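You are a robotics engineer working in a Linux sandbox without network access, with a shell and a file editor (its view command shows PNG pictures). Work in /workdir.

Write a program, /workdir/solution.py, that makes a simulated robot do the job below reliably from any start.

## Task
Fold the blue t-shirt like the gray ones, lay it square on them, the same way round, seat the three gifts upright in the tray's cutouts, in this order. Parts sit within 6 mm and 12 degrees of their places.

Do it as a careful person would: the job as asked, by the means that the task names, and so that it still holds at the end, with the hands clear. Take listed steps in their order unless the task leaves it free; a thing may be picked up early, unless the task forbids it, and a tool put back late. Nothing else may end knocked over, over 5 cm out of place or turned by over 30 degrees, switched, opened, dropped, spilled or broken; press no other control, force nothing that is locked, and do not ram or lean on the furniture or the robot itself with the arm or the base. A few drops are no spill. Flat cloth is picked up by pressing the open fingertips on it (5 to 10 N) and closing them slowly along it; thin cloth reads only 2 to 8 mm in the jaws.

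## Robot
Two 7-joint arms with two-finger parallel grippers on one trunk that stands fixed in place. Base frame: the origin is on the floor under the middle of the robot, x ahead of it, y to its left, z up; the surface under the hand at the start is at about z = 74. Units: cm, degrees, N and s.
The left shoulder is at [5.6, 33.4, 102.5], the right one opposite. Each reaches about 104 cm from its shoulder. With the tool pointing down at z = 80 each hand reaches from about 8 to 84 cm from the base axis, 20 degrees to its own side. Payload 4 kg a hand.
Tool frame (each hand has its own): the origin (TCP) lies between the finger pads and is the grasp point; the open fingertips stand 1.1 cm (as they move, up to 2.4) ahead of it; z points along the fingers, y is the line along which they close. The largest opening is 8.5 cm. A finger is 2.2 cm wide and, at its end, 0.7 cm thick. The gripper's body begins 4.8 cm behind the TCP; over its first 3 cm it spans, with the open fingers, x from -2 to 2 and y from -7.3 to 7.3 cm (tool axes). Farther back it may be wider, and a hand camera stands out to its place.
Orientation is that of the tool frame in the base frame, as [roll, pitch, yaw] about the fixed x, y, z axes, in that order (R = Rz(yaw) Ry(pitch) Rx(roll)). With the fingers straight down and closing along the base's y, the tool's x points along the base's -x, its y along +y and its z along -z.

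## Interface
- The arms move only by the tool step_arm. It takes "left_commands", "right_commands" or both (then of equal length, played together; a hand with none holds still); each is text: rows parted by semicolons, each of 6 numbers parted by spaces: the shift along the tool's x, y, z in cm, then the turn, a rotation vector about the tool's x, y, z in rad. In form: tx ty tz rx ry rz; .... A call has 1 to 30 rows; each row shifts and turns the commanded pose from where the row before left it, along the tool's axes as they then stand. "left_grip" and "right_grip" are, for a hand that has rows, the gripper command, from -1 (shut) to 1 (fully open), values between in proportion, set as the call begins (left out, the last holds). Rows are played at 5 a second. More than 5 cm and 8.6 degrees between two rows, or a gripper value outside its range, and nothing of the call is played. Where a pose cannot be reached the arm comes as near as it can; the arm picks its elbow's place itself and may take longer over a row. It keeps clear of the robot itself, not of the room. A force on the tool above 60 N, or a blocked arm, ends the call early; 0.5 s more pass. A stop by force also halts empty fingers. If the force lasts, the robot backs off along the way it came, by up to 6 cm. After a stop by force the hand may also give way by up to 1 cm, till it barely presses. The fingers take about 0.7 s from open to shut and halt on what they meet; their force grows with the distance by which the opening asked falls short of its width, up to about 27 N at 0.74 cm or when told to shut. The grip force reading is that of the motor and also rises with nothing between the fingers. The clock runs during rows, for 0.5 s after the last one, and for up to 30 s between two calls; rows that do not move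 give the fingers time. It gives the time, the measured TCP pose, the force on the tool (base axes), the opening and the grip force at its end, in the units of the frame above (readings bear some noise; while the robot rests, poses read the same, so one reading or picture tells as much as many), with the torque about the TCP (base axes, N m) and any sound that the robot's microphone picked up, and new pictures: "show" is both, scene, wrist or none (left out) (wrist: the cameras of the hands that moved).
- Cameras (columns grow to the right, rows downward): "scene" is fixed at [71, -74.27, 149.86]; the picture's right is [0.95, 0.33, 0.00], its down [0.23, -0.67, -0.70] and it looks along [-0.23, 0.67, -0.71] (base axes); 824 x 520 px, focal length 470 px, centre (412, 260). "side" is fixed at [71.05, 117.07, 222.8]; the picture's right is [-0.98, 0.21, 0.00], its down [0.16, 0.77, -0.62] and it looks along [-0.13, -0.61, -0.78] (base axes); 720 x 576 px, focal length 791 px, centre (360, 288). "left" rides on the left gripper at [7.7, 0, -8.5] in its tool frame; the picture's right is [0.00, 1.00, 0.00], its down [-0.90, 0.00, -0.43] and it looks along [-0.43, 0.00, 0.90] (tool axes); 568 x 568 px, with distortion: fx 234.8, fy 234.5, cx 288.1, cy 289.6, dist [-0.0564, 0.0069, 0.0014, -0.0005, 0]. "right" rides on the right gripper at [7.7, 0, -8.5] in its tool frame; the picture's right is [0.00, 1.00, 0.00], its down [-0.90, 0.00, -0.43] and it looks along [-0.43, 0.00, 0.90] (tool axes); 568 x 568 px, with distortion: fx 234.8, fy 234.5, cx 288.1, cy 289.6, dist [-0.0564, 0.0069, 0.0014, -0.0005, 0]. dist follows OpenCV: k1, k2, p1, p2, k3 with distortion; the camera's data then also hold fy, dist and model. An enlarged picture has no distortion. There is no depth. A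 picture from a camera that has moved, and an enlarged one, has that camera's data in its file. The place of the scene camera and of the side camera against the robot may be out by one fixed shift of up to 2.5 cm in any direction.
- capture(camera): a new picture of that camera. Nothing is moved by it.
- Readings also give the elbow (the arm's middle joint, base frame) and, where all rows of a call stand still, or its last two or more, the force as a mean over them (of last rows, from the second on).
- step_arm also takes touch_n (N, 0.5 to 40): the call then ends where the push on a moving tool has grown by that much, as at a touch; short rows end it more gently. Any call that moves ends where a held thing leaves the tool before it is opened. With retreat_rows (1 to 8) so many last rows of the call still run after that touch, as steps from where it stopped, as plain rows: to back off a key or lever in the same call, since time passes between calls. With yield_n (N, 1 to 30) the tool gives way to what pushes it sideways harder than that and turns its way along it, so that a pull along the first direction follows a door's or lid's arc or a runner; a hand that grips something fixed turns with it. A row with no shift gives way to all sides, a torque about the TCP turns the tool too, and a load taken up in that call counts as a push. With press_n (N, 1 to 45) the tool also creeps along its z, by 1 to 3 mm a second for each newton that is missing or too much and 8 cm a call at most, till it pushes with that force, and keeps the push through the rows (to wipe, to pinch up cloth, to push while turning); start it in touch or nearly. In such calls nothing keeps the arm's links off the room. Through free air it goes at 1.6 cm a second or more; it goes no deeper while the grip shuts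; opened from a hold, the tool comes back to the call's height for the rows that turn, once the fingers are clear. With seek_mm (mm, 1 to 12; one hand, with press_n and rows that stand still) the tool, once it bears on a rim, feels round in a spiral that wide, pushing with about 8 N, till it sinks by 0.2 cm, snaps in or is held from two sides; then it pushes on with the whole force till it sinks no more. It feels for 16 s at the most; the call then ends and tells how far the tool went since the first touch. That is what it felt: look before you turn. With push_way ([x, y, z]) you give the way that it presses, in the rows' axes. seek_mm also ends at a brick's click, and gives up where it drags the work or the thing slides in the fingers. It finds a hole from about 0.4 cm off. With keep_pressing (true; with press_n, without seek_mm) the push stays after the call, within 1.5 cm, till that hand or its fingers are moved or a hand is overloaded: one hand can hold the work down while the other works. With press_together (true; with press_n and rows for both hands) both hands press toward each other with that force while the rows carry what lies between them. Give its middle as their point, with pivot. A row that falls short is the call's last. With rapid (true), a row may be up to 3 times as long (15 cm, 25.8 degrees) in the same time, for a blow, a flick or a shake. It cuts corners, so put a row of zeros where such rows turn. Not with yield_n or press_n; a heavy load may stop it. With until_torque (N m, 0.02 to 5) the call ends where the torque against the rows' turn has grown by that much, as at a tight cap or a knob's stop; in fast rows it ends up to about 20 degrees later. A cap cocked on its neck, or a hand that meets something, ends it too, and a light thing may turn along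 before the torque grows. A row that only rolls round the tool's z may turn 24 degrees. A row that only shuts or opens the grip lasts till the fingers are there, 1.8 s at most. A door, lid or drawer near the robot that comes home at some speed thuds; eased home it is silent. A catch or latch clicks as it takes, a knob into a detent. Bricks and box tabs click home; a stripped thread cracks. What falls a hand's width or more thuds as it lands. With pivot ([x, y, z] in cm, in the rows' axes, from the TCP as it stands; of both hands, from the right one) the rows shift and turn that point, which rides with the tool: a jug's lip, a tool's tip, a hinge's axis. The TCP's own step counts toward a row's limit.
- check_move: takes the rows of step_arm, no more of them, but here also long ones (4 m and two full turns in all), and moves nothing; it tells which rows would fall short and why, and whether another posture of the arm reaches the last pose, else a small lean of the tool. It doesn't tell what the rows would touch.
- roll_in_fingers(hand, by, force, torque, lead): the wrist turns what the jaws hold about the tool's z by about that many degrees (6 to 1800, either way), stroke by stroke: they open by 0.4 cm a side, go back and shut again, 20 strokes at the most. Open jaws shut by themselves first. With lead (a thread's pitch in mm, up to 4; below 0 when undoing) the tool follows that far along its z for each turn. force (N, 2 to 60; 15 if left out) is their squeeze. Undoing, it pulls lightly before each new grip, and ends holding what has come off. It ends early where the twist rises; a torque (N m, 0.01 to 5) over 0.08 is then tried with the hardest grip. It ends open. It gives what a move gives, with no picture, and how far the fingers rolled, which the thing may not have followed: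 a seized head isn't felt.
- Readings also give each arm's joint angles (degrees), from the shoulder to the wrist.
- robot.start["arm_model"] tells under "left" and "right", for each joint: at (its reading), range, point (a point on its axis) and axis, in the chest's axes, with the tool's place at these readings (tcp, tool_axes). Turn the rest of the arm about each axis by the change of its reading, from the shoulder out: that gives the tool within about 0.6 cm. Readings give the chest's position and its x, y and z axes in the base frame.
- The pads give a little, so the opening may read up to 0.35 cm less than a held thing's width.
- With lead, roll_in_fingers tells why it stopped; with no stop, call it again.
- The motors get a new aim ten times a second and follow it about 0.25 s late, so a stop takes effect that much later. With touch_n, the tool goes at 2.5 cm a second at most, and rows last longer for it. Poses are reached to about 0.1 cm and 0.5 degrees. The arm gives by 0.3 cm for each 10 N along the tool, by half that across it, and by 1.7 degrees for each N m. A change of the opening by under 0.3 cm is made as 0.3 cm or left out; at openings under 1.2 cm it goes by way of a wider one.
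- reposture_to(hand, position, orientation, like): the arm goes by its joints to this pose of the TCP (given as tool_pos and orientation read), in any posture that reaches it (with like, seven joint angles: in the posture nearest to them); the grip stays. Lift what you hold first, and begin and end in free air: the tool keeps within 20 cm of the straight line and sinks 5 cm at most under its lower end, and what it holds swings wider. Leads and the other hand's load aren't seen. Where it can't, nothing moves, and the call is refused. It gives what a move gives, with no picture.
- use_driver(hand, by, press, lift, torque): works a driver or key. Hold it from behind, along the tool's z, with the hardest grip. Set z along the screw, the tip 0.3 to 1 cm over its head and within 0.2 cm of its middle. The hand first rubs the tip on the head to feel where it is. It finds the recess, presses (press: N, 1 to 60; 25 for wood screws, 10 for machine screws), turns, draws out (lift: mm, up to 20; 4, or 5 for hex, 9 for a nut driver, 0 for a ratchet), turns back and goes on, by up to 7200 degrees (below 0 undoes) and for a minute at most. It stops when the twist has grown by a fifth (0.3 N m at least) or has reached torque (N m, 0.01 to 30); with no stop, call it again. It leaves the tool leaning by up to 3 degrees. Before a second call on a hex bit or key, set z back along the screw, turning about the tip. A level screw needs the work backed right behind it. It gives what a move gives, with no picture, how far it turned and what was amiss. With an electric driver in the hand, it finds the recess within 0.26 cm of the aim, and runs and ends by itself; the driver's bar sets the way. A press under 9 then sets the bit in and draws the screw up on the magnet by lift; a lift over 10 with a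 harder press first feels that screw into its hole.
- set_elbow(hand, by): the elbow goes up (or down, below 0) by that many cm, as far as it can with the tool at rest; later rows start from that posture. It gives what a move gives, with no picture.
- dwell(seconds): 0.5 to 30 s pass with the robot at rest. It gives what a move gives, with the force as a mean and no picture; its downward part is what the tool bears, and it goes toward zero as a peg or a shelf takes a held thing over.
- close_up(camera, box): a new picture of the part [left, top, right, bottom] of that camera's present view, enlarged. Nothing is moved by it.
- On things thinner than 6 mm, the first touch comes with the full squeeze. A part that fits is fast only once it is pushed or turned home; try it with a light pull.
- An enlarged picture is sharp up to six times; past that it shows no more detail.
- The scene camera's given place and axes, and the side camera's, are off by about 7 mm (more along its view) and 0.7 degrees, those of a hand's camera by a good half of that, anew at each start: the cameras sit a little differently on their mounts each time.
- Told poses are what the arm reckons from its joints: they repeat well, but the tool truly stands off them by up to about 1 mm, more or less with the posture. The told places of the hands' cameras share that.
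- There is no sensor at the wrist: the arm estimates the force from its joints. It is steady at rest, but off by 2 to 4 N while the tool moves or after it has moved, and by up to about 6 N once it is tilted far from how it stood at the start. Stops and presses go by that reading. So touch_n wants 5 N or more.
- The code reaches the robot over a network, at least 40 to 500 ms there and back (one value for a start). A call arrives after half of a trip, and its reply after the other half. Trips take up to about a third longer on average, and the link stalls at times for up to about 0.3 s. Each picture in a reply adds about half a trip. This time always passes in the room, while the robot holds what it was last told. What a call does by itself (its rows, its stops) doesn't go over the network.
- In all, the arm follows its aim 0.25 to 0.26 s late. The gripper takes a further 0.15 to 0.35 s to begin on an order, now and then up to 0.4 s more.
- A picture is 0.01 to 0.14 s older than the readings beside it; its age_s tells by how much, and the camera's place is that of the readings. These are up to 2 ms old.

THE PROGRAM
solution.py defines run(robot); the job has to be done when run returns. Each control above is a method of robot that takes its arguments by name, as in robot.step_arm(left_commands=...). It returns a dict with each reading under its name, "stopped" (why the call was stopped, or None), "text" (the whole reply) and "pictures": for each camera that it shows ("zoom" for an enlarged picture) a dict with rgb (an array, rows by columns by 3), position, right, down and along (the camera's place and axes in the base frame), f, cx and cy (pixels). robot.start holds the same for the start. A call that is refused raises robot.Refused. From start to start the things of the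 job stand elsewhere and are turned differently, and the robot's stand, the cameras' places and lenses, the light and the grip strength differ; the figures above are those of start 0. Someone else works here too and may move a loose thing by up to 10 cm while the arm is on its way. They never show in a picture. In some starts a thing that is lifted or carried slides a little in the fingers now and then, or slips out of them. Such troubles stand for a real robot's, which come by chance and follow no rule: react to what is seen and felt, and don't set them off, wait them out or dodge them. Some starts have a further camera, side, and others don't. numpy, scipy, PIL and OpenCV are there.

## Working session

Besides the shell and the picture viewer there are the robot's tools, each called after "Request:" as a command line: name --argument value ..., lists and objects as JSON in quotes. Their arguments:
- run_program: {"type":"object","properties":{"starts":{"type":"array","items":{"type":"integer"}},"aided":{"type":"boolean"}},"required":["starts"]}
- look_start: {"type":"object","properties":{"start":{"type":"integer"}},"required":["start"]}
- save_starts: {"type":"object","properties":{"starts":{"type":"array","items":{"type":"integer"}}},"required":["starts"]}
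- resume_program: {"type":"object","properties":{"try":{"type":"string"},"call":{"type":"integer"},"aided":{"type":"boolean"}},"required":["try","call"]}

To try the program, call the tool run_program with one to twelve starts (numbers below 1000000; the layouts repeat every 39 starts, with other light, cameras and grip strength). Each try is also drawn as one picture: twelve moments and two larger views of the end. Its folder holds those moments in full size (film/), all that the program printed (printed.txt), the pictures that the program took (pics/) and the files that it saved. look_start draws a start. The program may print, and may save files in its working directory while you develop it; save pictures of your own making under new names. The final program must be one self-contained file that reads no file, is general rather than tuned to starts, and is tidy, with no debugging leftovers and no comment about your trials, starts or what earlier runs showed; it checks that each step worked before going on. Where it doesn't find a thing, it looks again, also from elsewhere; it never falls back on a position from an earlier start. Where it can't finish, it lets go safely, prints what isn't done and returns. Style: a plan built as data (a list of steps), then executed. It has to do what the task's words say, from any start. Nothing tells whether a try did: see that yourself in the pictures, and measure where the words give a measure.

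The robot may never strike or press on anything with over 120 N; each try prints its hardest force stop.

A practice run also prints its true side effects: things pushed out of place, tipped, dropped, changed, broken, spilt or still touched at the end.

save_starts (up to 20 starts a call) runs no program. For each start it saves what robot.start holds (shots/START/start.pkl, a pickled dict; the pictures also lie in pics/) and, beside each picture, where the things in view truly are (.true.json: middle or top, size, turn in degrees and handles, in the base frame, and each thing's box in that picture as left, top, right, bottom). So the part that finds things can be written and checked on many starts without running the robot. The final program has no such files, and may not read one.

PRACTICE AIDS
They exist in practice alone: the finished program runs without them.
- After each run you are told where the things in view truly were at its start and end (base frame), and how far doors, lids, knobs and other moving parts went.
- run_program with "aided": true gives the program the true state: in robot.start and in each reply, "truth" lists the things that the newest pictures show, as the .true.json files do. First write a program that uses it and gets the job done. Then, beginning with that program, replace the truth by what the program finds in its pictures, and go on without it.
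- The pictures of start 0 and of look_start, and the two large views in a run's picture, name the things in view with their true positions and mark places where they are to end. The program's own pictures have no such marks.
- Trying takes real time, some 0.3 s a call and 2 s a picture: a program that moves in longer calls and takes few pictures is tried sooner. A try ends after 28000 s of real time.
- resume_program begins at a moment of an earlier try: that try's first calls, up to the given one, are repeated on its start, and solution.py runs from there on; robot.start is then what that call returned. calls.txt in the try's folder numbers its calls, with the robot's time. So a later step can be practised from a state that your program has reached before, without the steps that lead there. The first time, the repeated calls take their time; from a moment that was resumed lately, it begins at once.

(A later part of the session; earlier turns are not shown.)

Request:
run_program --starts '[78,81,101,86,83,80]'

```text
start 78: the program ran to its end; ended at 146 s after 52 calls; force stops 0; side effects: none; picture: runs/013_start78/film.png
truly, at the start (base frame, cm): blue t-shirt middle [52.3, 5.9, 77.2], its own corners (two of the hem, then the upper outer ends) [[44.4, 5.5, 74.1], [51.6, 6.4, 74.1], [57.2, -3.9, 74.1], [46.8, 13.6, 74.1]], the middle of its top edge [60.7, 3.7, 74.5], 21% lying open; gift tray middle [63.9, -24.9, 74.9], turned 174.0 degrees; soap tin middle [59.6, 48.1, 76.5], turned -96.0 degrees; coin purse middle [60.2, 31.4, 76.3], turned -107.0 degrees; suede brush middle [59.9, 41.1, 76.5], turned 105.0 degrees; gift board middle [55.4, 39.6, 74.6], turned -89.0 degrees; folded gray t-shirt middle [64.3, -19.6, 77.5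], turned 175.0 degrees; folded gray t-shirt middle [63.9, -20.1, 75.4], turned 174.0 degrees
truly, at the end (base frame, cm): blue t-shirt middle [50.1, 10.5, 75.0], its own corners (two of the hem, then the upper outer ends) [[71.5, 15.8, 76.0], [72.5, 10.2, 75.9], [42.2, 11.3, 74.7], [42.6, 3.6, 76.7]], the middle of its top edge [30.0, 8.2, 74.2], 47% lying open; gift tray middle [63.9, -24.9, 74.9], turned 174.0 degrees; soap tin middle [59.6, 48.1, 76.5], turned -96.0 degrees; coin purse middle [60.2, 31.4, 76.3], turned -107.0 degrees; suede brush middle [59.9, 41.1, 76.5], turned 105.0 degrees; folded gray t-shirt middle [64.3, -19.6, 77.5], turned 175.0 degrees; folded gray t-shirt middle [63.9, -20.1, 75.4], turned 174.0 degrees

start 81: the program ran to its end; ended at 169 s after 67 calls; force stops 0; side effects: none; picture: runs/013_start81/film.png
truly, at the start (base frame, cm): blue t-shirt middle [47.3, 10.9, 77.2], its own corners (two of the hem, then the upper outer ends) [[39.4, 10.5, 74.1], [46.6, 11.4, 74.1], [52.2, 1.1, 74.1], [41.8, 18.6, 74.1]], the middle of its top edge [55.7, 8.7, 74.5], 21% lying open; gift tray middle [44.2, -26.7, 74.9], turned -107.0 degrees; soap tin middle [63.6, 42.4, 76.0], turned 109.0 degrees; coin purse middle [54.0, 34.9, 75.8], turned 91.0 degrees; suede brush middle [44.0, 49.5, 76.5], turned 24.0 degrees; folded gray t-shirt middle [39.1, -25.2, 77.5], turned -107.0 degrees; folded gray t-shirt middle [39.5, -25.5, 75.4], turned -108.0 degrees; gift board middle [52.1, 45.8, 74.6], turned -89.0 degrees
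truly, at the end (base frame, cm): blue t-shirt middle [51.0, 12.4, 75.1], its own corners (two of the hem, then the upper outer ends) [[70.3, 16.4, 75.8], [71.2, 12.0, 77.0], [42.9, 9.0, 74.9], [42.8, 13.5, 76.2]], the middle of its top edge [31.5, 9.0, 74.2], 45% lying open; gift tray middle [44.2, -26.7, 74.9], turned -107.0 degrees; soap tin middle [63.6, 42.4, 76.0], turned 109.0 degrees; coin purse middle [54.0, 34.9, 75.8], turned 91.0 degrees; suede brush middle [44.0, 49.5, 76.5], turned 24.0 degrees; folded gray t-shirt middle [39.1, -25.2, 77.5], turned -107.0 degrees; folded gray t-shirt middle [39.5, -25.5, 75.4], turned -108.0 degrees

start 101: the program ran to its end; ended at 258 s after 108 calls; force stops 1, the hardest at 60 N; side effects: none; picture: runs/013_start101/film.png
truly, at the start (base frame, cm): blue t-shirt middle [57.3, 21.0, 77.2], its own corners (two of the hem, then the upper outer ends) [[49.4, 20.5, 74.1], [56.6, 21.4, 74.1], [62.2, 11.1, 74.1], [51.8, 28.6, 74.1]], the middle of its top edge [65.7, 18.7, 74.5], 21% lying open; gift tray middle [61.0, -13.9, 74.9], turned -68.0 degrees; soap tin middle [60.7, 63.7, 76.5], turned -117.0 degrees; coin purse middle [64.4, 43.4, 75.8], turned 26.0 degrees; suede brush middle [68.9, 58.1, 76.5], turned 96.0 degrees; gift board middle [63.7, 56.1, 74.6], turned -76.0 degrees; folded gray t-shirt middle [56.0, -15.9, 77.5], turned -68.0 degrees; folded gray t-shirt middle [56.6, -15.9, 75.4], turned -69.0 degrees
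truly, at the end (base frame, cm): blue t-shirt middle [53.3, 22.9, 74.5], its own corners (two of the hem, then the upper outer ends) [[76.0, 32.4, 75.2], [69.3, 2.6, 74.4], [47.1, 23.6, 74.7], [43.9, 45.2, 74.9]], the middle of its top edge [33.2, 21.2, 74.3], 75% lying open; gift tray middle [59.9, 3.5, 75.5], turned -93.0 degrees; soap tin middle [60.7, 63.7, 76.5], turned -117.0 degrees; coin purse middle [64.3, 43.4, 75.8], turned 25.0 degrees; suede brush middle [68.9, 58.1, 76.5], turned 96.0 degrees; folded gray t-shirt middle [53.7, 4.1, 78.2], turned -94.0 degrees; folded gray t-shirt middle [54.6, 3.6, 76.0], turned -92.0 degrees

start 86: the program ran to its end; ended at 187 s after 74 calls; force stops 0; side effects: none; picture: runs/013_start86/film.png
truly, at the start (base frame, cm): blue t-shirt middle [47.3, 15.9, 77.2], its own corners (two of the hem, then the upper outer ends) [[39.4, 15.5, 74.1], [46.6, 16.4, 74.1], [52.2, 6.1, 74.1], [41.8, 23.6, 74.1]], the middle of its top edge [55.7, 13.7, 74.5], 21% lying open; gift tray middle [61.2, -18.3, 74.9], turned -16.0 degrees; soap tin middle [63.7, 42.6, 76.1], turned -31.0 degrees; coin purse middle [49.7, 56.1, 76.3], turned 75.0 degrees; suede brush middle [61.0, 57.8, 76.5], turned 74.0 degrees; gift board middle [53.0, 49.5, 74.6], turned -90.0 degrees; folded gray t-shirt middle [59.8, -23.5, 77.5], turned -16.0 degrees; folded gray t-shirt middle [60.2, -23.0, 75.4], turned -16.0 degrees
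truly, at the end (base frame, cm): blue t-shirt middle [50.3, 21.1, 75.0], its own corners (two of the hem, then the upper outer ends) [[67.0, 26.4, 77.7], [67.4, 20.0, 77.5], [43.3, 21.9, 76.2], [39.8, 15.6, 76.4]], the middle of its top edge [31.1, 17.4, 74.2], 46% lying open; gift tray middle [61.2, -18.3, 74.9], turned -16.0 degrees; soap tin middle [64.5, 43.3, 76.0], turned -28.0 degrees; coin purse middle [49.7, 56.1, 76.3], turned 75.0 degrees; suede brush middle [61.0, 57.8, 76.5], turned 74.0 degrees; folded gray t-shirt middle [59.8, -23.5, 77.5], turned -16.0 degrees; folded gray t-shirt middle [60.2, -23.0, 75.4], turned -16.0 degrees

start 83: the program ran to its end; ended at 127 s after 48 calls; force stops 0; side effects: none; picture: runs/013_start83/film.png
truly, at the start (base frame, cm): blue t-shirt middle [47.3, 10.9, 77.2], its own corners (two of the hem, then the upper outer ends) [[39.4, 10.5, 74.1], [46.6, 11.4, 74.1], [52.2, 1.1, 74.1], [41.8, 18.6, 74.1]], the middle of its top edge [55.7, 8.7, 74.5], 21% lying open; gift tray middle [50.4, -24.1, 74.9], turned -112.0 degrees; soap tin middle [43.4, 34.3, 76.2], turned 85.0 degrees; coin purse middle [54.8, 35.8, 76.3], turned -6.0 degrees; suede brush middle [43.8, 49.9, 76.5], turned 96.0 degrees; folded gray t-shirt middle [45.4, -22.2, 77.5], turned -111.0 degrees; folded gray t-shirt middle [45.8, -22.2, 75.4], turned -112.0 degrees; gift board middle [52.3, 43.7, 74.6], turned -98.0 degrees
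truly, at the end (base frame, cm): blue t-shirt middle [50.9, 15.8, 75.0], its own corners (two of the hem, then the upper outer ends) [[70.5, 18.5, 78.1], [71.0, 15.5, 75.8], [43.9, 12.6, 75.6], [42.5, 21.8, 75.3]], the middle of its top edge [31.0, 15.0, 74.3], 44% lying open; gift tray middle [50.4, -24.1, 74.9], turned -112.0 degrees; soap tin middle [43.4, 35.5, 76.5], turned 71.0 degrees; coin purse middle [54.8, 35.8, 76.3], turned -6.0 degrees; suede brush middle [43.9, 49.9, 76.5], turned 96.0 degrees; folded gray t-shirt middle [45.4, -22.2, 77.5], turned -111.0 degrees; folded gray t-shirt middle [45.8, -22.2, 75.4], turned -112.0 degrees

start 80: the program ran to its end; ended at 222 s after 74 calls; force stops 0; side effects: none; picture: runs/013_start80/film.png
truly, at the start (base frame, cm): blue t-shirt middle [47.3, 5.9, 77.2], its own corners (two of the hem, then the upper outer ends) [[39.4, 5.5, 74.1], [46.6, 6.4, 74.1], [52.2, -3.9, 74.1], [41.8, 13.6, 74.1]], the middle of its top edge [55.7, 3.7, 74.5], 21% lying open; gift tray middle [50.8, -37.2, 74.9], turned -99.0 degrees; soap tin middle [49.8, 49.9, 76.5], turned -179.0 degrees; coin purse middle [50.2, 37.3, 76.3], turned 109.0 degrees; suede brush middle [58.6, 35.4, 76.5], turned -18.0 degrees; gift board middle [52.8, 41.0, 74.6], turned -83.0 degrees; folded gray t-shirt middle [45.5, -36.5, 77.5], turned -98.0 degrees; folded gray t-shirt middle [46.0, -37.3, 75.4], turned -99.0 degrees
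truly, at the end (base frame, cm): blue t-shirt middle [51.4, 4.6, 74.9], its own corners (two of the hem, then the upper outer ends) [[73.1, 9.8, 76.5], [72.2, 1.8, 75.9], [44.0, 1.9, 75.2], [41.1, -0.5, 76.7]], the middle of its top edge [31.4, 3.8, 74.3], 45% lying open; gift tray middle [50.8, -37.2, 74.9], turned -99.0 degrees; soap tin middle [49.8, 49.9, 76.5], turned -179.0 degrees; coin purse middle [50.2, 37.3, 76.3], turned 109.0 degrees; suede brush middle [58.6, 35.4, 76.5], turned -18.0 degrees; folded gray t-shirt middle [45.5, -36.5, 77.5], turned -98.0 degrees; folded gray t-shirt middle [46.0, -37.3, 75.4], turned -99.0 degrees
```

```bash
cd /workdir; for r in runs/013_start*; do echo "== $r"; grep -A14 EXC $r/log.txt | head -30; grep FIT $r/log.txt | tail -4; done
```

```text
== runs/013_start101
EXC Traceback (most recent call last):
  File "/workdir/exp.py", line 14, in run
    S.spread_shirt(job); S.fold_side(job,'right'); S.fold_side(job,'left'); S.fold_hem_up(job)
                         ~~~~~~~~~~~^^^^^^^^^^^^^
  File "/workdir/hooks.py", line 10, in g
    log('>>',name,*[x for x in a if isinstance(x,str)]); TAG[0]=name; return f(*a,**k)
                                                                             ~^^^^^^^^
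  File "/workdir/src/g_fold.py", line 203, in fold_side
    refit(job, f"the {hand} fold", 3.6, job.shirt_length, HALF_FOLDED, HALF_FOLDED if hand == "left" else UNFOLDED)
    ~~~~~^^^^^^^^^^^^^^^^^^^^^^^^^^^^^^^^^^^^^^^^^^^^^^^^^^^^^^^^^^^^^^^^^^^^^^^^^^^^^^^^^^^^^^^^^^^^^^^^^^^^^^^^^^
  File "/workdir/src/g_fold.py", line 165, in refit
    raise Trouble(f"{what} is off by {miss:.1f} cm")
sol.Trouble: the right fold is off by 4.3 cm

#108 close_up 1s {'camera': 'scene', 'box': [274, 202, 505, 433]} pic 137_zoom.png
FIT [59.5  2.8] 92.6 miss 3.77 u 0.3 37.4 v -13.7/16.4 -12.1/16.5 -12.6/16.4 -14.3/15.3 -17.2/13.9
FIT [32.2 22.5] -3.5 miss 1.47 u -0.5 43.3 v -12.2/15.6 -20.6/23.8 -16.8/15.7 -15.1/15.2 -15.3/14.3
FIT [32.2 22.5] -3.5 miss 1.46 u -0.5 43.3 v -12.2/15.7 -20.5/23.9 -16.8/15.7 -15.1/15.2 -15.3/14.4
FIT [32.1 23. ] 1.5 miss 4.32 u -0.6 43.6 v -9.1/11.8 -6.4/22.7 -7.0/18.4 -7.7/12.4 -8.3/10.8
== runs/013_start78
EXC Traceback (most recent call last):
  File "/workdir/exp.py", line 14, in run
    S.spread_shirt(job); S.fold_side(job,'right'); S.fold_side(job,'left'); S.fold_hem_up(job)
                                                                            ~~~~~~~~~~~~~^^^^^
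  File "/workdir/hooks.py", line 10, in g
    log('>>',name,*[x for x in a if isinstance(x,str)]); TAG[0]=name; return f(*a,**k)
                                                                             ~^^^^^^^^
  File "/workdir/src/g_fold.py", line 221, in fold_hem_up
    frame = job.shirt_frame = job.shirt.fit(job.shirt_frame, job.shirt_length, HALF_FOLDED, HALF_FOLDED, upto=26)[0]
                              ~~~~~~~~~~~~~^^^^^^^^^^^^^^^^^^^^^^^^^^^^^^^^^^^^^^^^^^^^^^^^^^^^^^^^^^^^^^^^^^^^^^
TypeError: install.<locals>.shirt_fit() got an unexpected keyword argument 'upto'

#52 close_up 1s {'camera': 'scene', 'box': [331, 164, 611, 444]} pic 072_zoom.png
wall 5651.819268941879
FIT [29.5  8.1] 8.4 miss 0.67 u -1.0 43.4 v -17.2/16.3 -21.3/23.9 -15.4/15.8 -15.8/15.5 -15.5/15.5
FIT [29.5  8.1] 8.4 miss 0.67 u -1.0 43.5 v -17.2/16.4 -21.3/23.9 -15.4/15.9 -15.7/15.5 -15.5/15.5
FIT [29.6  7.7] 8.7 miss 0.45 u -0.7 43.3 v -8.0/16.3 -8.2/24.0 -8.3/16.0 -8.4/15.6 -8.2/15.7
FIT [29.8  7.7] 8.8 miss 0.59 u -0.7 43.5 v -7.8/7.8 -8.1/8.1 -8.2/8.2 -8.2/8.0 -7.9/8.1
== runs/013_start80
EXC Traceback (most recent call last):
  File "/workdir/exp.py", line 14, in run
    S.spread_shirt(job); S.fold_side(job,'right'); S.fold_side(job,'left'); S.fold_hem_up(job)
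                                                                            ~~~~~~~~~~~~~^^^^^
  File "/workdir/hooks.py", line 10, in g
    log('>>',name,*[x for x in a if isinstance(x,str)]); TAG[0]=name; return f(*a,**k)
                                                                             ~^^^^^^^^
  File "/workdir/src/g_fold.py", line 221, in fold_hem_up
    frame = job.shirt_frame = job.shirt.fit(job.shirt_frame, job.shirt_length, HALF_FOLDED, HALF_FOLDED, upto=26)[0]
                              ~~~~~~~~~~~~~^^^^^^^^^^^^^^^^^^^^^^^^^^^^^^^^^^^^^^^^^^^^^^^^^^^^^^^^^^^^^^^^^^^^^^
TypeError: install.<locals>.shirt_fit() got an unexpected keyword argument 'upto'

#74 close_up 2s {'camera': 'scene', 'box': [304, 214, 550, 460]} pic 099_zoom.png
wall 5945.394971847534
FIT [30.6  4.1] 0.1 miss 0.6 u -0.4 42.6 v -16.6/16.5 -19.4/22.6 -16.4/15.9 -15.9/15.9 -15.8/15.9
FIT [30.6  4.1] 0.1 miss 0.53 u -0.4 42.6 v -16.6/16.5 -19.3/22.8 -16.4/15.9 -15.9/15.9 -15.8/15.9
FIT [31.2  4.3] 0.8 miss 1.17 u -0.2 42.5 v -8.2/15.9 -8.0/22.2 -8.1/14.9 -7.5/14.5 -7.8/14.4
FIT [31.4  4.3] 2.2 miss 0.77 u -0.4 42.8 v -7.2/7.8 -7.5/7.5 -7.8/7.5 -7.6/7.8 -7.9/7.9
== runs/013_start81
EXC Traceback (most recent call last):
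  File "/workdir/exp.py", line 14, in run
    S.spread_shirt(job); S.fold_side(job,'right'); S.fold_side(job,'left'); S.fold_hem_up(job)
                                                                            ~~~~~~~~~~~~~^^^^^
  File "/workdir/hooks.py", line 10, in g
    log('>>',name,*[x for x in a if isinstance(x,str)]); TAG[0]=name; return f(*a,**k)
                                                                             ~^^^^^^^^
  File "/workdir/src/g_fold.py", line 221, in fold_hem_up
    frame = job.shirt_frame = job.shirt.fit(job.shirt_frame, job.shirt_length, HALF_FOLDED, HALF_FOLDED, upto=26)[0]
                              ~~~~~~~~~~~~~^^^^^^^^^^^^^^^^^^^^^^^^^^^^^^^^^^^^^^^^^^^^^^^^^^^^^^^^^^^^^^^^^^^^^^
TypeError: install.<locals>.shirt_fit() got an unexpected keyword argument 'upto'

#67 close_up 2s {'camera': 'scene', 'box': [423, 112, 585, 275]} pic 090_zoom.png
wall 5698.847262382507
FIT [31.1  9.7] 7.2 miss 0.61 u -0.2 42.0 v -16.0/15.2 -19.6/19.5 -15.7/15.1 -15.4/15.1 -15.1/15.5
FIT [31.   9.7] 7.2 miss 0.62 u -0.2 42.0 v -15.9/15.2 -19.6/19.5 -15.7/15.1 -15.4/15.2 -15.1/15.5
FIT [31.7 11. ] 3.7 miss 1.19 u -0.6 41.9 v -7.6/16.7 -8.0/19.1 -8.3/14.9 -8.6/15.4 -7.5/15.9
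FIT [31.3 11.1] 3.6 miss 1.42 u -0.1 42.3 v -7.8/8.0 -8.2/8.0 -8.4/8.4 -8.4/8.4 -7.2/6.9
== runs/013_start83
EXC Traceback (most recent call last):
  File "/workdir/exp.py", line 14, in run
    S.spread_shirt(job); S.fold_side(job,'right'); S.fold_side(job,'left'); S.fold_hem_up(job)
                                                                            ~~~~~~~~~~~~~^^^^^
  File "/workdir/hooks.py", line 10, in g
    log('>>',name,*[x for x in a if isinstance(x,str)]); TAG[0]=name; return f(*a,**k)
                                                                             ~^^^^^^^^
  File "/workdir/src/g_fold.py", line 221, in fold_hem_up
    frame = job.shirt_frame = job.shirt.fit(job.shirt_frame, job.shirt_length, HALF_FOLDED, HALF_FOLDED, upto=26)[0]
                              ~~~~~~~~~~~~~^^^^^^^^^^^^^^^^^^^^^^^^^^^^^^^^^^^^^^^^^^^^^^^^^^^^^^^^^^^^^^^^^^^^^^
TypeError: install.<locals>.shirt_fit() got an unexpected keyword argument 'upto'

#48 close_up 2s {'camera': 'scene', 'box': [289, 167, 553, 431]} pic 065_zoom.png
wall 5524.485629558563
FIT [29.3 14.8] 2.8 miss 1.09 u 0.1 42.7 v -14.6/12.0 -19.8/19.1 -15.3/17.5 -15.5/15.6 -15.5/15.2
FIT [29.3 14.8] 2.8 miss 1.11 u 0.1 42.7 v -14.6/12.1 -19.8/19.1 -15.3/17.5 -15.5/15.6 -15.5/15.2
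FIT [30.  14.6] 1.9 miss 0.76 u 0.1 42.5 v -8.0/13.3 -8.3/19.4 -8.2/16.1 -8.3/16.0 -8.1/15.5
FIT [30.2 15.1] 0.3 miss 1.06 u 0.1 42.5 v -8.1/8.2 -8.3/8.1 -8.2/8.3 -8.0/8.0 -7.3/7.2
== runs/013_start86
EXC Traceback (most recent call last):
  File "/workdir/exp.py", line 14, in run
    S.spread_shirt(job); S.fold_side(job,'right'); S.fold_side(job,'left'); S.fold_hem_up(job)
                                                                            ~~~~~~~~~~~~~^^^^^
  File "/workdir/hooks.py", line 10, in g
    log('>>',name,*[x for x in a if isinstance(x,str)]); TAG[0]=name; return f(*a,**k)
                                                                             ~^^^^^^^^
  File "/workdir/src/g_fold.py", line 221, in fold_hem_up
    frame = job.shirt_frame = job.shirt.fit(job.shirt_frame, job.shirt_length, HALF_FOLDED, HALF_FOLDED, upto=26)[0]
                              ~~~~~~~~~~~~~^^^^^^^^^^^^^^^^^^^^^^^^^^^^^^^^^^^^^^^^^^^^^^^^^^^^^^^^^^^^^^^^^^^^^^
TypeError: install.<locals>.shirt_fit() got an unexpected keyword argument 'upto'

#74 close_up 1s {'camera': 'scene', 'box': [389, 53, 590, 254]} pic 097_zoom.png
wall 5875.13437962532
FIT [31.  17.2] 8.7 miss 0.44 u -0.4 39.9 v -16.8/17.2 -20.9/22.3 -15.4/15.7 -15.5/15.4 -15.5/15.1
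FIT [31.  17.2] 8.7 miss 0.44 u -0.4 39.9 v -16.8/17.2 -20.9/22.3 -15.4/15.7 -15.5/15.4 -15.5/15.1
FIT [31.5 18.3] 8.1 miss 0.87 u -0.5 40.2 v -7.9/16.9 -8.2/21.2 -8.0/14.9 -7.7/14.8 -7.0/15.0
FIT [31.6 18.7] 7.7 miss 1.04 u -0.7 41.2 v -8.0/8.1 -8.1/8.0 -8.1/8.2 -7.9/8.0 -7.0/7.8
```

```bash
cd /workdir; wc -l src/*.py *.py; cat src/a_core.py
```

```text
  290 src/a_core.py
  168 src/b_view.py
   75 src/c_table.py
   99 src/d_shirt.py
  144 src/e_cloth.py
   64 src/f_job.py
  258 src/g_fold.py
   16 brief.py
   37 dev.py
   13 drawing.py
   20 exp.py
   20 exp_full.py
   23 fake.py
   42 geo.py
   33 hooks.py
   17 kin.py
   69 lib0.py
    9 looks.py
   16 mont.py
    8 off.py
    5 solution.py
    8 t1.py
   13 t2.py
   10 t3.py
   14 truth.py
 1471 total
import math
from dataclasses import dataclass
from itertools import combinations, islice, permutations

import cv2
import numpy as np
from scipy import ndimage, optimize
from scipy.spatial import cKDTree
from scipy.spatial.transform import Rotation

# Lengths are in cm, angles in degrees, forces in N; all places are in the base frame.
TABLE = 74.0
HANDS = ("left", "right")
SIDE = {"left": 1.0, "right": -1.0}
SHOULDER = {"left": np.array([6.0, 33.0, 102.5]), "right": np.array([6.0, -33.0, 102.5])}
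UPPER_ARM, FOREARM, WRIST_TO_TCP = 42.1, 31.4, 31.0
FULL_OPENING = 8.5
CAMERA_PLACE = np.array([7.7, 0.0, -8.5])                                     # in the tool frame
CAMERA_AXES = np.array([[0, 1, 0], [-0.902, 0, -0.432], [-0.432, 0, 0.902]]).T  # right, down, along
FINGER_SLOPE = 0.075        # a hand camera sees its own fingers only farther down than this


class Trouble(Exception):
    """A step did not work out."""


# ---------------------------------------------------------------- geometry

def unit(v):
    return np.asarray(v, float) / np.linalg.norm(v)


def way(angle):
    return np.array([math.cos(math.radians(angle)), math.sin(math.radians(angle))])


def bearing(v):
    return math.degrees(math.atan2(v[1], v[0]))


def wrap(angle, period=360.0):
    return (angle + period / 2) % period - period / 2


def dist(a, b):
    return float(np.linalg.norm(np.subtract(a, b)))


def at(xy, z):
    return np.array([xy[0], xy[1], z], float)


def turn_about(axis, angle):
    return Rotation.from_rotvec(unit(axis) * math.radians(angle)).as_matrix()


@dataclass
class Frame:
    """A place and heading on the table: u runs along the heading, v to its left."""
    origin: np.ndarray
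    angle: float

    def to_base(self, uv):
        return self.origin + np.asarray(uv, float) @ np.array([way(self.angle), way(self.angle + 90)])

    def to_local(self, xy):
        return (np.asarray(xy, float) - self.origin) @ np.array([way(self.angle), way(self.angle + 90)]).T


# ---------------------------------------------------------------- tool poses

UPRIGHT = np.zeros(2)
MOST_YAW = 125.0            # the wrist turns this far from the arm's own heading
ARM_RADII = np.array([9.5] * 6 + [6.3, 6.0, 6.0, 5.5, 5.0, 4.0])


def lean_turn(lean):
    return Rotation.from_rotvec(np.radians([lean[1], -lean[0], 0.0])).as_matrix()


class Pose:
    """A tool pose: fingers down with the camera on the side `yaw`, then leant to point along `lean` (degrees)."""

    def __init__(self, p, yaw=0.0, lean=UPRIGHT, ahead=0.0):
        self.yaw, self.lean = float(yaw), np.asarray(lean, float)
        (c, s) = way(yaw)
        self.R = lean_turn(lean) @ np.array([[c, s, 0.0], [s, -c, 0.0], [0.0, 0.0, -1.0]])
        self.p = np.asarray(p, float) - ahead * self.R[:, 2]

    @classmethod
    def from_axes(cls, hand, p, axes):
        lean = math.degrees(math.acos(np.clip(-axes[2, 2], -1, 1))) * way(bearing(axes[:, 2]))
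        heading = outward(hand, p)
        return cls(p, heading + wrap(bearing(lean_turn(lean).T @ axes[:, 0]) - heading), lean)

    def point(self, ahead):
        return self.p + ahead * self.R[:, 2]

    def shifted(self, by):
        return Pose(self.p + np.asarray(by, float), self.yaw, self.lean)

    def raised(self, by):
        return self.shifted([0, 0, by])

    def towards(self, other, share):
        return Pose(*(a + share * (b - a) for a, b in ((self.p, other.p), (self.yaw, other.yaw), (self.lean, other.lean))))

    def angle_to(self, other):
        return math.hypot(other.yaw - self.yaw, dist(other.lean, self.lean))


def outward(hand, point):
    return bearing(np.subtract(point[:2], SHOULDER[hand][:2]))


def allowed_yaw(hand, point, yaw):
    heading = outward(hand, point)
    return float(np.clip(yaw, heading - MOST_YAW, heading + MOST_YAW))


def tips_ahead(opening):
    """How far the fingertips stand ahead of the TCP at this opening."""
    return math.sqrt(5.7 ** 2 - (opening / 2 - 0.55) ** 2) - 3.27


def arm_at(hand, pose):
    """Centres of balls that hold the arm and its camera, elbow up; and whether it takes the pose with a margin."""
    along, camera = pose.R[:, 2], pose.p + pose.R @ CAMERA_PLACE
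    wrist = pose.point(-WRIST_TO_TCP)
    reach = wrist - SHOULDER[hand]
    span = np.linalg.norm(reach)
    drop = math.acos(np.clip((span ** 2 + FOREARM ** 2 - UPPER_ARM ** 2) / (2 * span * FOREARM), -1, 1))
    slope = math.asin(reach[2] / span) - drop
    forearm = at(unit(reach[:2]) * math.cos(slope), math.sin(slope))
    elbow = wrist - FOREARM * forearm
    balls = np.vstack([np.linspace(SHOULDER[hand], elbow, 5)[2:], np.linspace(elbow, wrist, 5)[1:-1],
                       np.linspace(wrist, pose.point(-6), 5), camera])
    return balls, 27.0 < span < 70.5 and forearm @ along > math.cos(math.radians(106)) and camera[2] > TABLE + 8


def within_reach(hand, pose):
    return arm_at(hand, pose)[1]


def cheapest(offers):
    """From each hand's (cost, pose) offers, the poses within reach that cost least with the arms kept apart."""
    def usable(hand):
        for cost, pose in sorted(offers[hand], key=lambda offer: offer[0]):
            balls, reached = arm_at(hand, pose)
            if reached or len(offers[hand]) == 1:
                yield cost, pose, balls

    for count in (1, 70):
        entries = [list(islice(usable(hand), count)) for hand in HANDS]
        if not all(entries):
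            raise Trouble("a place is out of reach")
        costs, poses, balls = ([[entry[k] for entry in own] for own in entries] for k in range(3))
        gaps = np.linalg.norm(np.array(balls[0])[:, None, :, None] - np.array(balls[1])[None, :, None, :], axis=-1)
        overlap = np.maximum(ARM_RADII[:, None] + ARM_RADII - gaps, 0).max((2, 3))
        if not overlap.any():
            break
    total = np.add.outer(*costs) + 15 * overlap
    best = np.unravel_index(total.argmin(), total.shape)
    return {hand: own[k] for hand, own, k in zip(HANDS, poses, best)}, float(total.min())


def leaning_offers(hand, point, yaw, wish=UPRIGHT, before=UPRIGHT, ahead=0.0):
    """Poses at a point in all kinds of lean, priced by how far that is from the wish and from the one before."""
    leans = [wish, before] + [size * way(outward(hand, point)) for size in range(0, 70, 3)]
    leans += [size * way(angle) for size in range(10, 51, 10) for angle in range(0, 360, 30)]
    yaw = allowed_yaw(hand, point, yaw)
    return [(dist(lean, wish) + 0.5 * dist(lean, before), Pose(point, yaw, lean, ahead)) for lean in leans]


# ---------------------------------------------------------------- the robot

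class Arms:
    """Moves the hands along poses of the base frame and keeps the newest readings."""

    def __init__(self, robot):
        self.robot = robot
        self.reading = robot.start
        self.aim = {hand: self.pose(hand) for hand in HANDS}

    def pose(self, hand):
        axes = Rotation.from_euler("xyz", self.reading[hand + "_orientation"], degrees=True).as_matrix()
        return Pose.from_axes(hand, self.reading[hand + "_tool_pos"], axes)

    def width(self, hand):
        return self.reading[hand + "_gripper_width"]

    def force(self, hand):
        return np.array(self.reading[hand + "_force"], float)

    def _rows(self, hand, poses):
        rows, before = [], self.aim[hand]
        for pose in poses:
            twist = Rotation.from_matrix(before.R.T @ pose.R).as_rotvec()
            rows.append(" ".join(f"{x:.5f}" for x in (*before.R.T @ (pose.p - before.p), *twist)))
            before = pose
        return "; ".join(rows)

    def play(self, tracks, openings=None, **options):
        """Plays one pose a row for each hand; returns why it ended early, or None."""
        count = max(len(track) for track in tracks.values())
        for first in range(0, count, 30):
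            call = dict(options)
            for hand, track in tracks.items():
                poses = (track + track[-1:] * count)[first:min(first + 30, count)]
                call[hand + "_commands"] = self._rows(hand, poses)
                self.aim[hand] = poses[-1]
                if openings and hand in openings:
                    call[hand + "_grip"] = float(np.clip(2 * openings[hand] / FULL_OPENING - 1, -1, 1))
            self.reading = self.robot.step_arm(**call)
            stopped = self.reading["stopped"] or ("out of reach" in self.reading["text"] and "fell short") or None
            if stopped or "press_n" in options:
                self.aim.update({hand: self.pose(hand) for hand in tracks})
            if stopped:
                return stopped
        return None

    def move(self, routes, openings=None, step=4.5, **options):
        """Takes each hand along its route, a pose or a list of poses, keeping the hands in time."""
        routes = {hand: [route] if isinstance(route, Pose) else route for hand, route in routes.items()}
        tracks = {hand: [] for hand in routes}
        before = {hand: self.aim[hand] for hand in routes}
        for leg in range(max(len(route) for route in routes.values())):
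            goal = {hand: route[min(leg, len(route) - 1)] for hand, route in routes.items()}
            rows = max(max(dist(before[hand].p, goal[hand].p) / step, before[hand].angle_to(goal[hand]) / 7.5)
                       for hand in routes)
            rows = max(1, math.ceil(rows))
            for hand in routes:
                tracks[hand] += [before[hand].towards(goal[hand], (k + 1) / rows) for k in range(rows)]
            before = goal
        return self.play(tracks, openings, **options)

    def routes(self, paths, ahead=0.0, keep_lean=False):
        """Poses for paths[hand], a list of (point, yaw), leant as far as the reach and the other arm demand."""
        before = dict(self.aim)
        wish = {hand: before[hand].lean if keep_lean else UPRIGHT for hand in paths}
        routes = {hand: [] for hand in paths}
        for legs in zip(*paths.values()):
            goals = dict(zip(paths, legs))
            starts = {hand: (before[hand].point(ahead), before[hand].yaw) for hand in paths}
            pieces = max(1, *(math.ceil(dist(starts[hand][0], goals[hand][0]) / 14) for hand in paths))
            for share in np.arange(1, pieces + 1) / pieces:
                offers = {hand: [(0.0, before[hand])] for hand in HANDS}
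                for hand in paths:
                    point, yaw = (a + share * (b - a) for a, b in zip(starts[hand], goals[hand]))
                    offers[hand] = leaning_offers(hand, point, yaw, wish[hand], before[hand].lean, ahead)
                before = cheapest(offers)[0]
                for hand in paths:
                    routes[hand].append(before[hand])
        return routes

    def go(self, routes, openings=None, **options):
        """A move through free air that has to arrive."""
        stopped = self.move(routes, openings, **options)
        if stopped == "fell short":
            stopped = self.move({hand: route if isinstance(route, Pose) else route[-1]
                                 for hand, route in routes.items()}, openings, **options)
        if stopped:
            raise Trouble(f"a move ended early: {stopped}")

    def grip(self, openings, rows=4, **options):
        """Sets the openings while the hands hold their place."""
        tracks = {hand: [self.aim[hand].raised(0.02 * (k % 2)) for k in range(rows)] for hand in openings}
        return self.play(tracks, openings, **options)

    def reposture(self, hand, pose):
        """Goes to a pose by the joints, into the posture with the elbow up and a little outward."""
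        angles = Rotation.from_matrix(pose.R).as_euler("xyz", degrees=True)
        side = SIDE[hand]
        try:
            self.reading = self.robot.reposture_to(hand=hand, position=pose.p.tolist(), orientation=angles.tolist(),
                                                   like=[-12 * side, 22, -25 * side, 75, 8 * side, 88, 0])
        except self.robot.Refused:
            self.go({hand: pose})
        self.aim[hand] = self.pose(hand)

    def twisted(self, hand):
        """Whether the shoulder has wound itself out of that posture."""
        _, lift, twist = self.reading[hand + "_joint angles"][:3]
        return lift < 0 or not -75 < twist * SIDE[hand] < 35

    def picture(self, camera):
        return self.robot.capture(camera=camera)["pictures"][camera]

    def close_up(self, camera, box):
        return self.robot.close_up(camera=camera, box=[int(x) for x in box])["pictures"]["zoom"]
```

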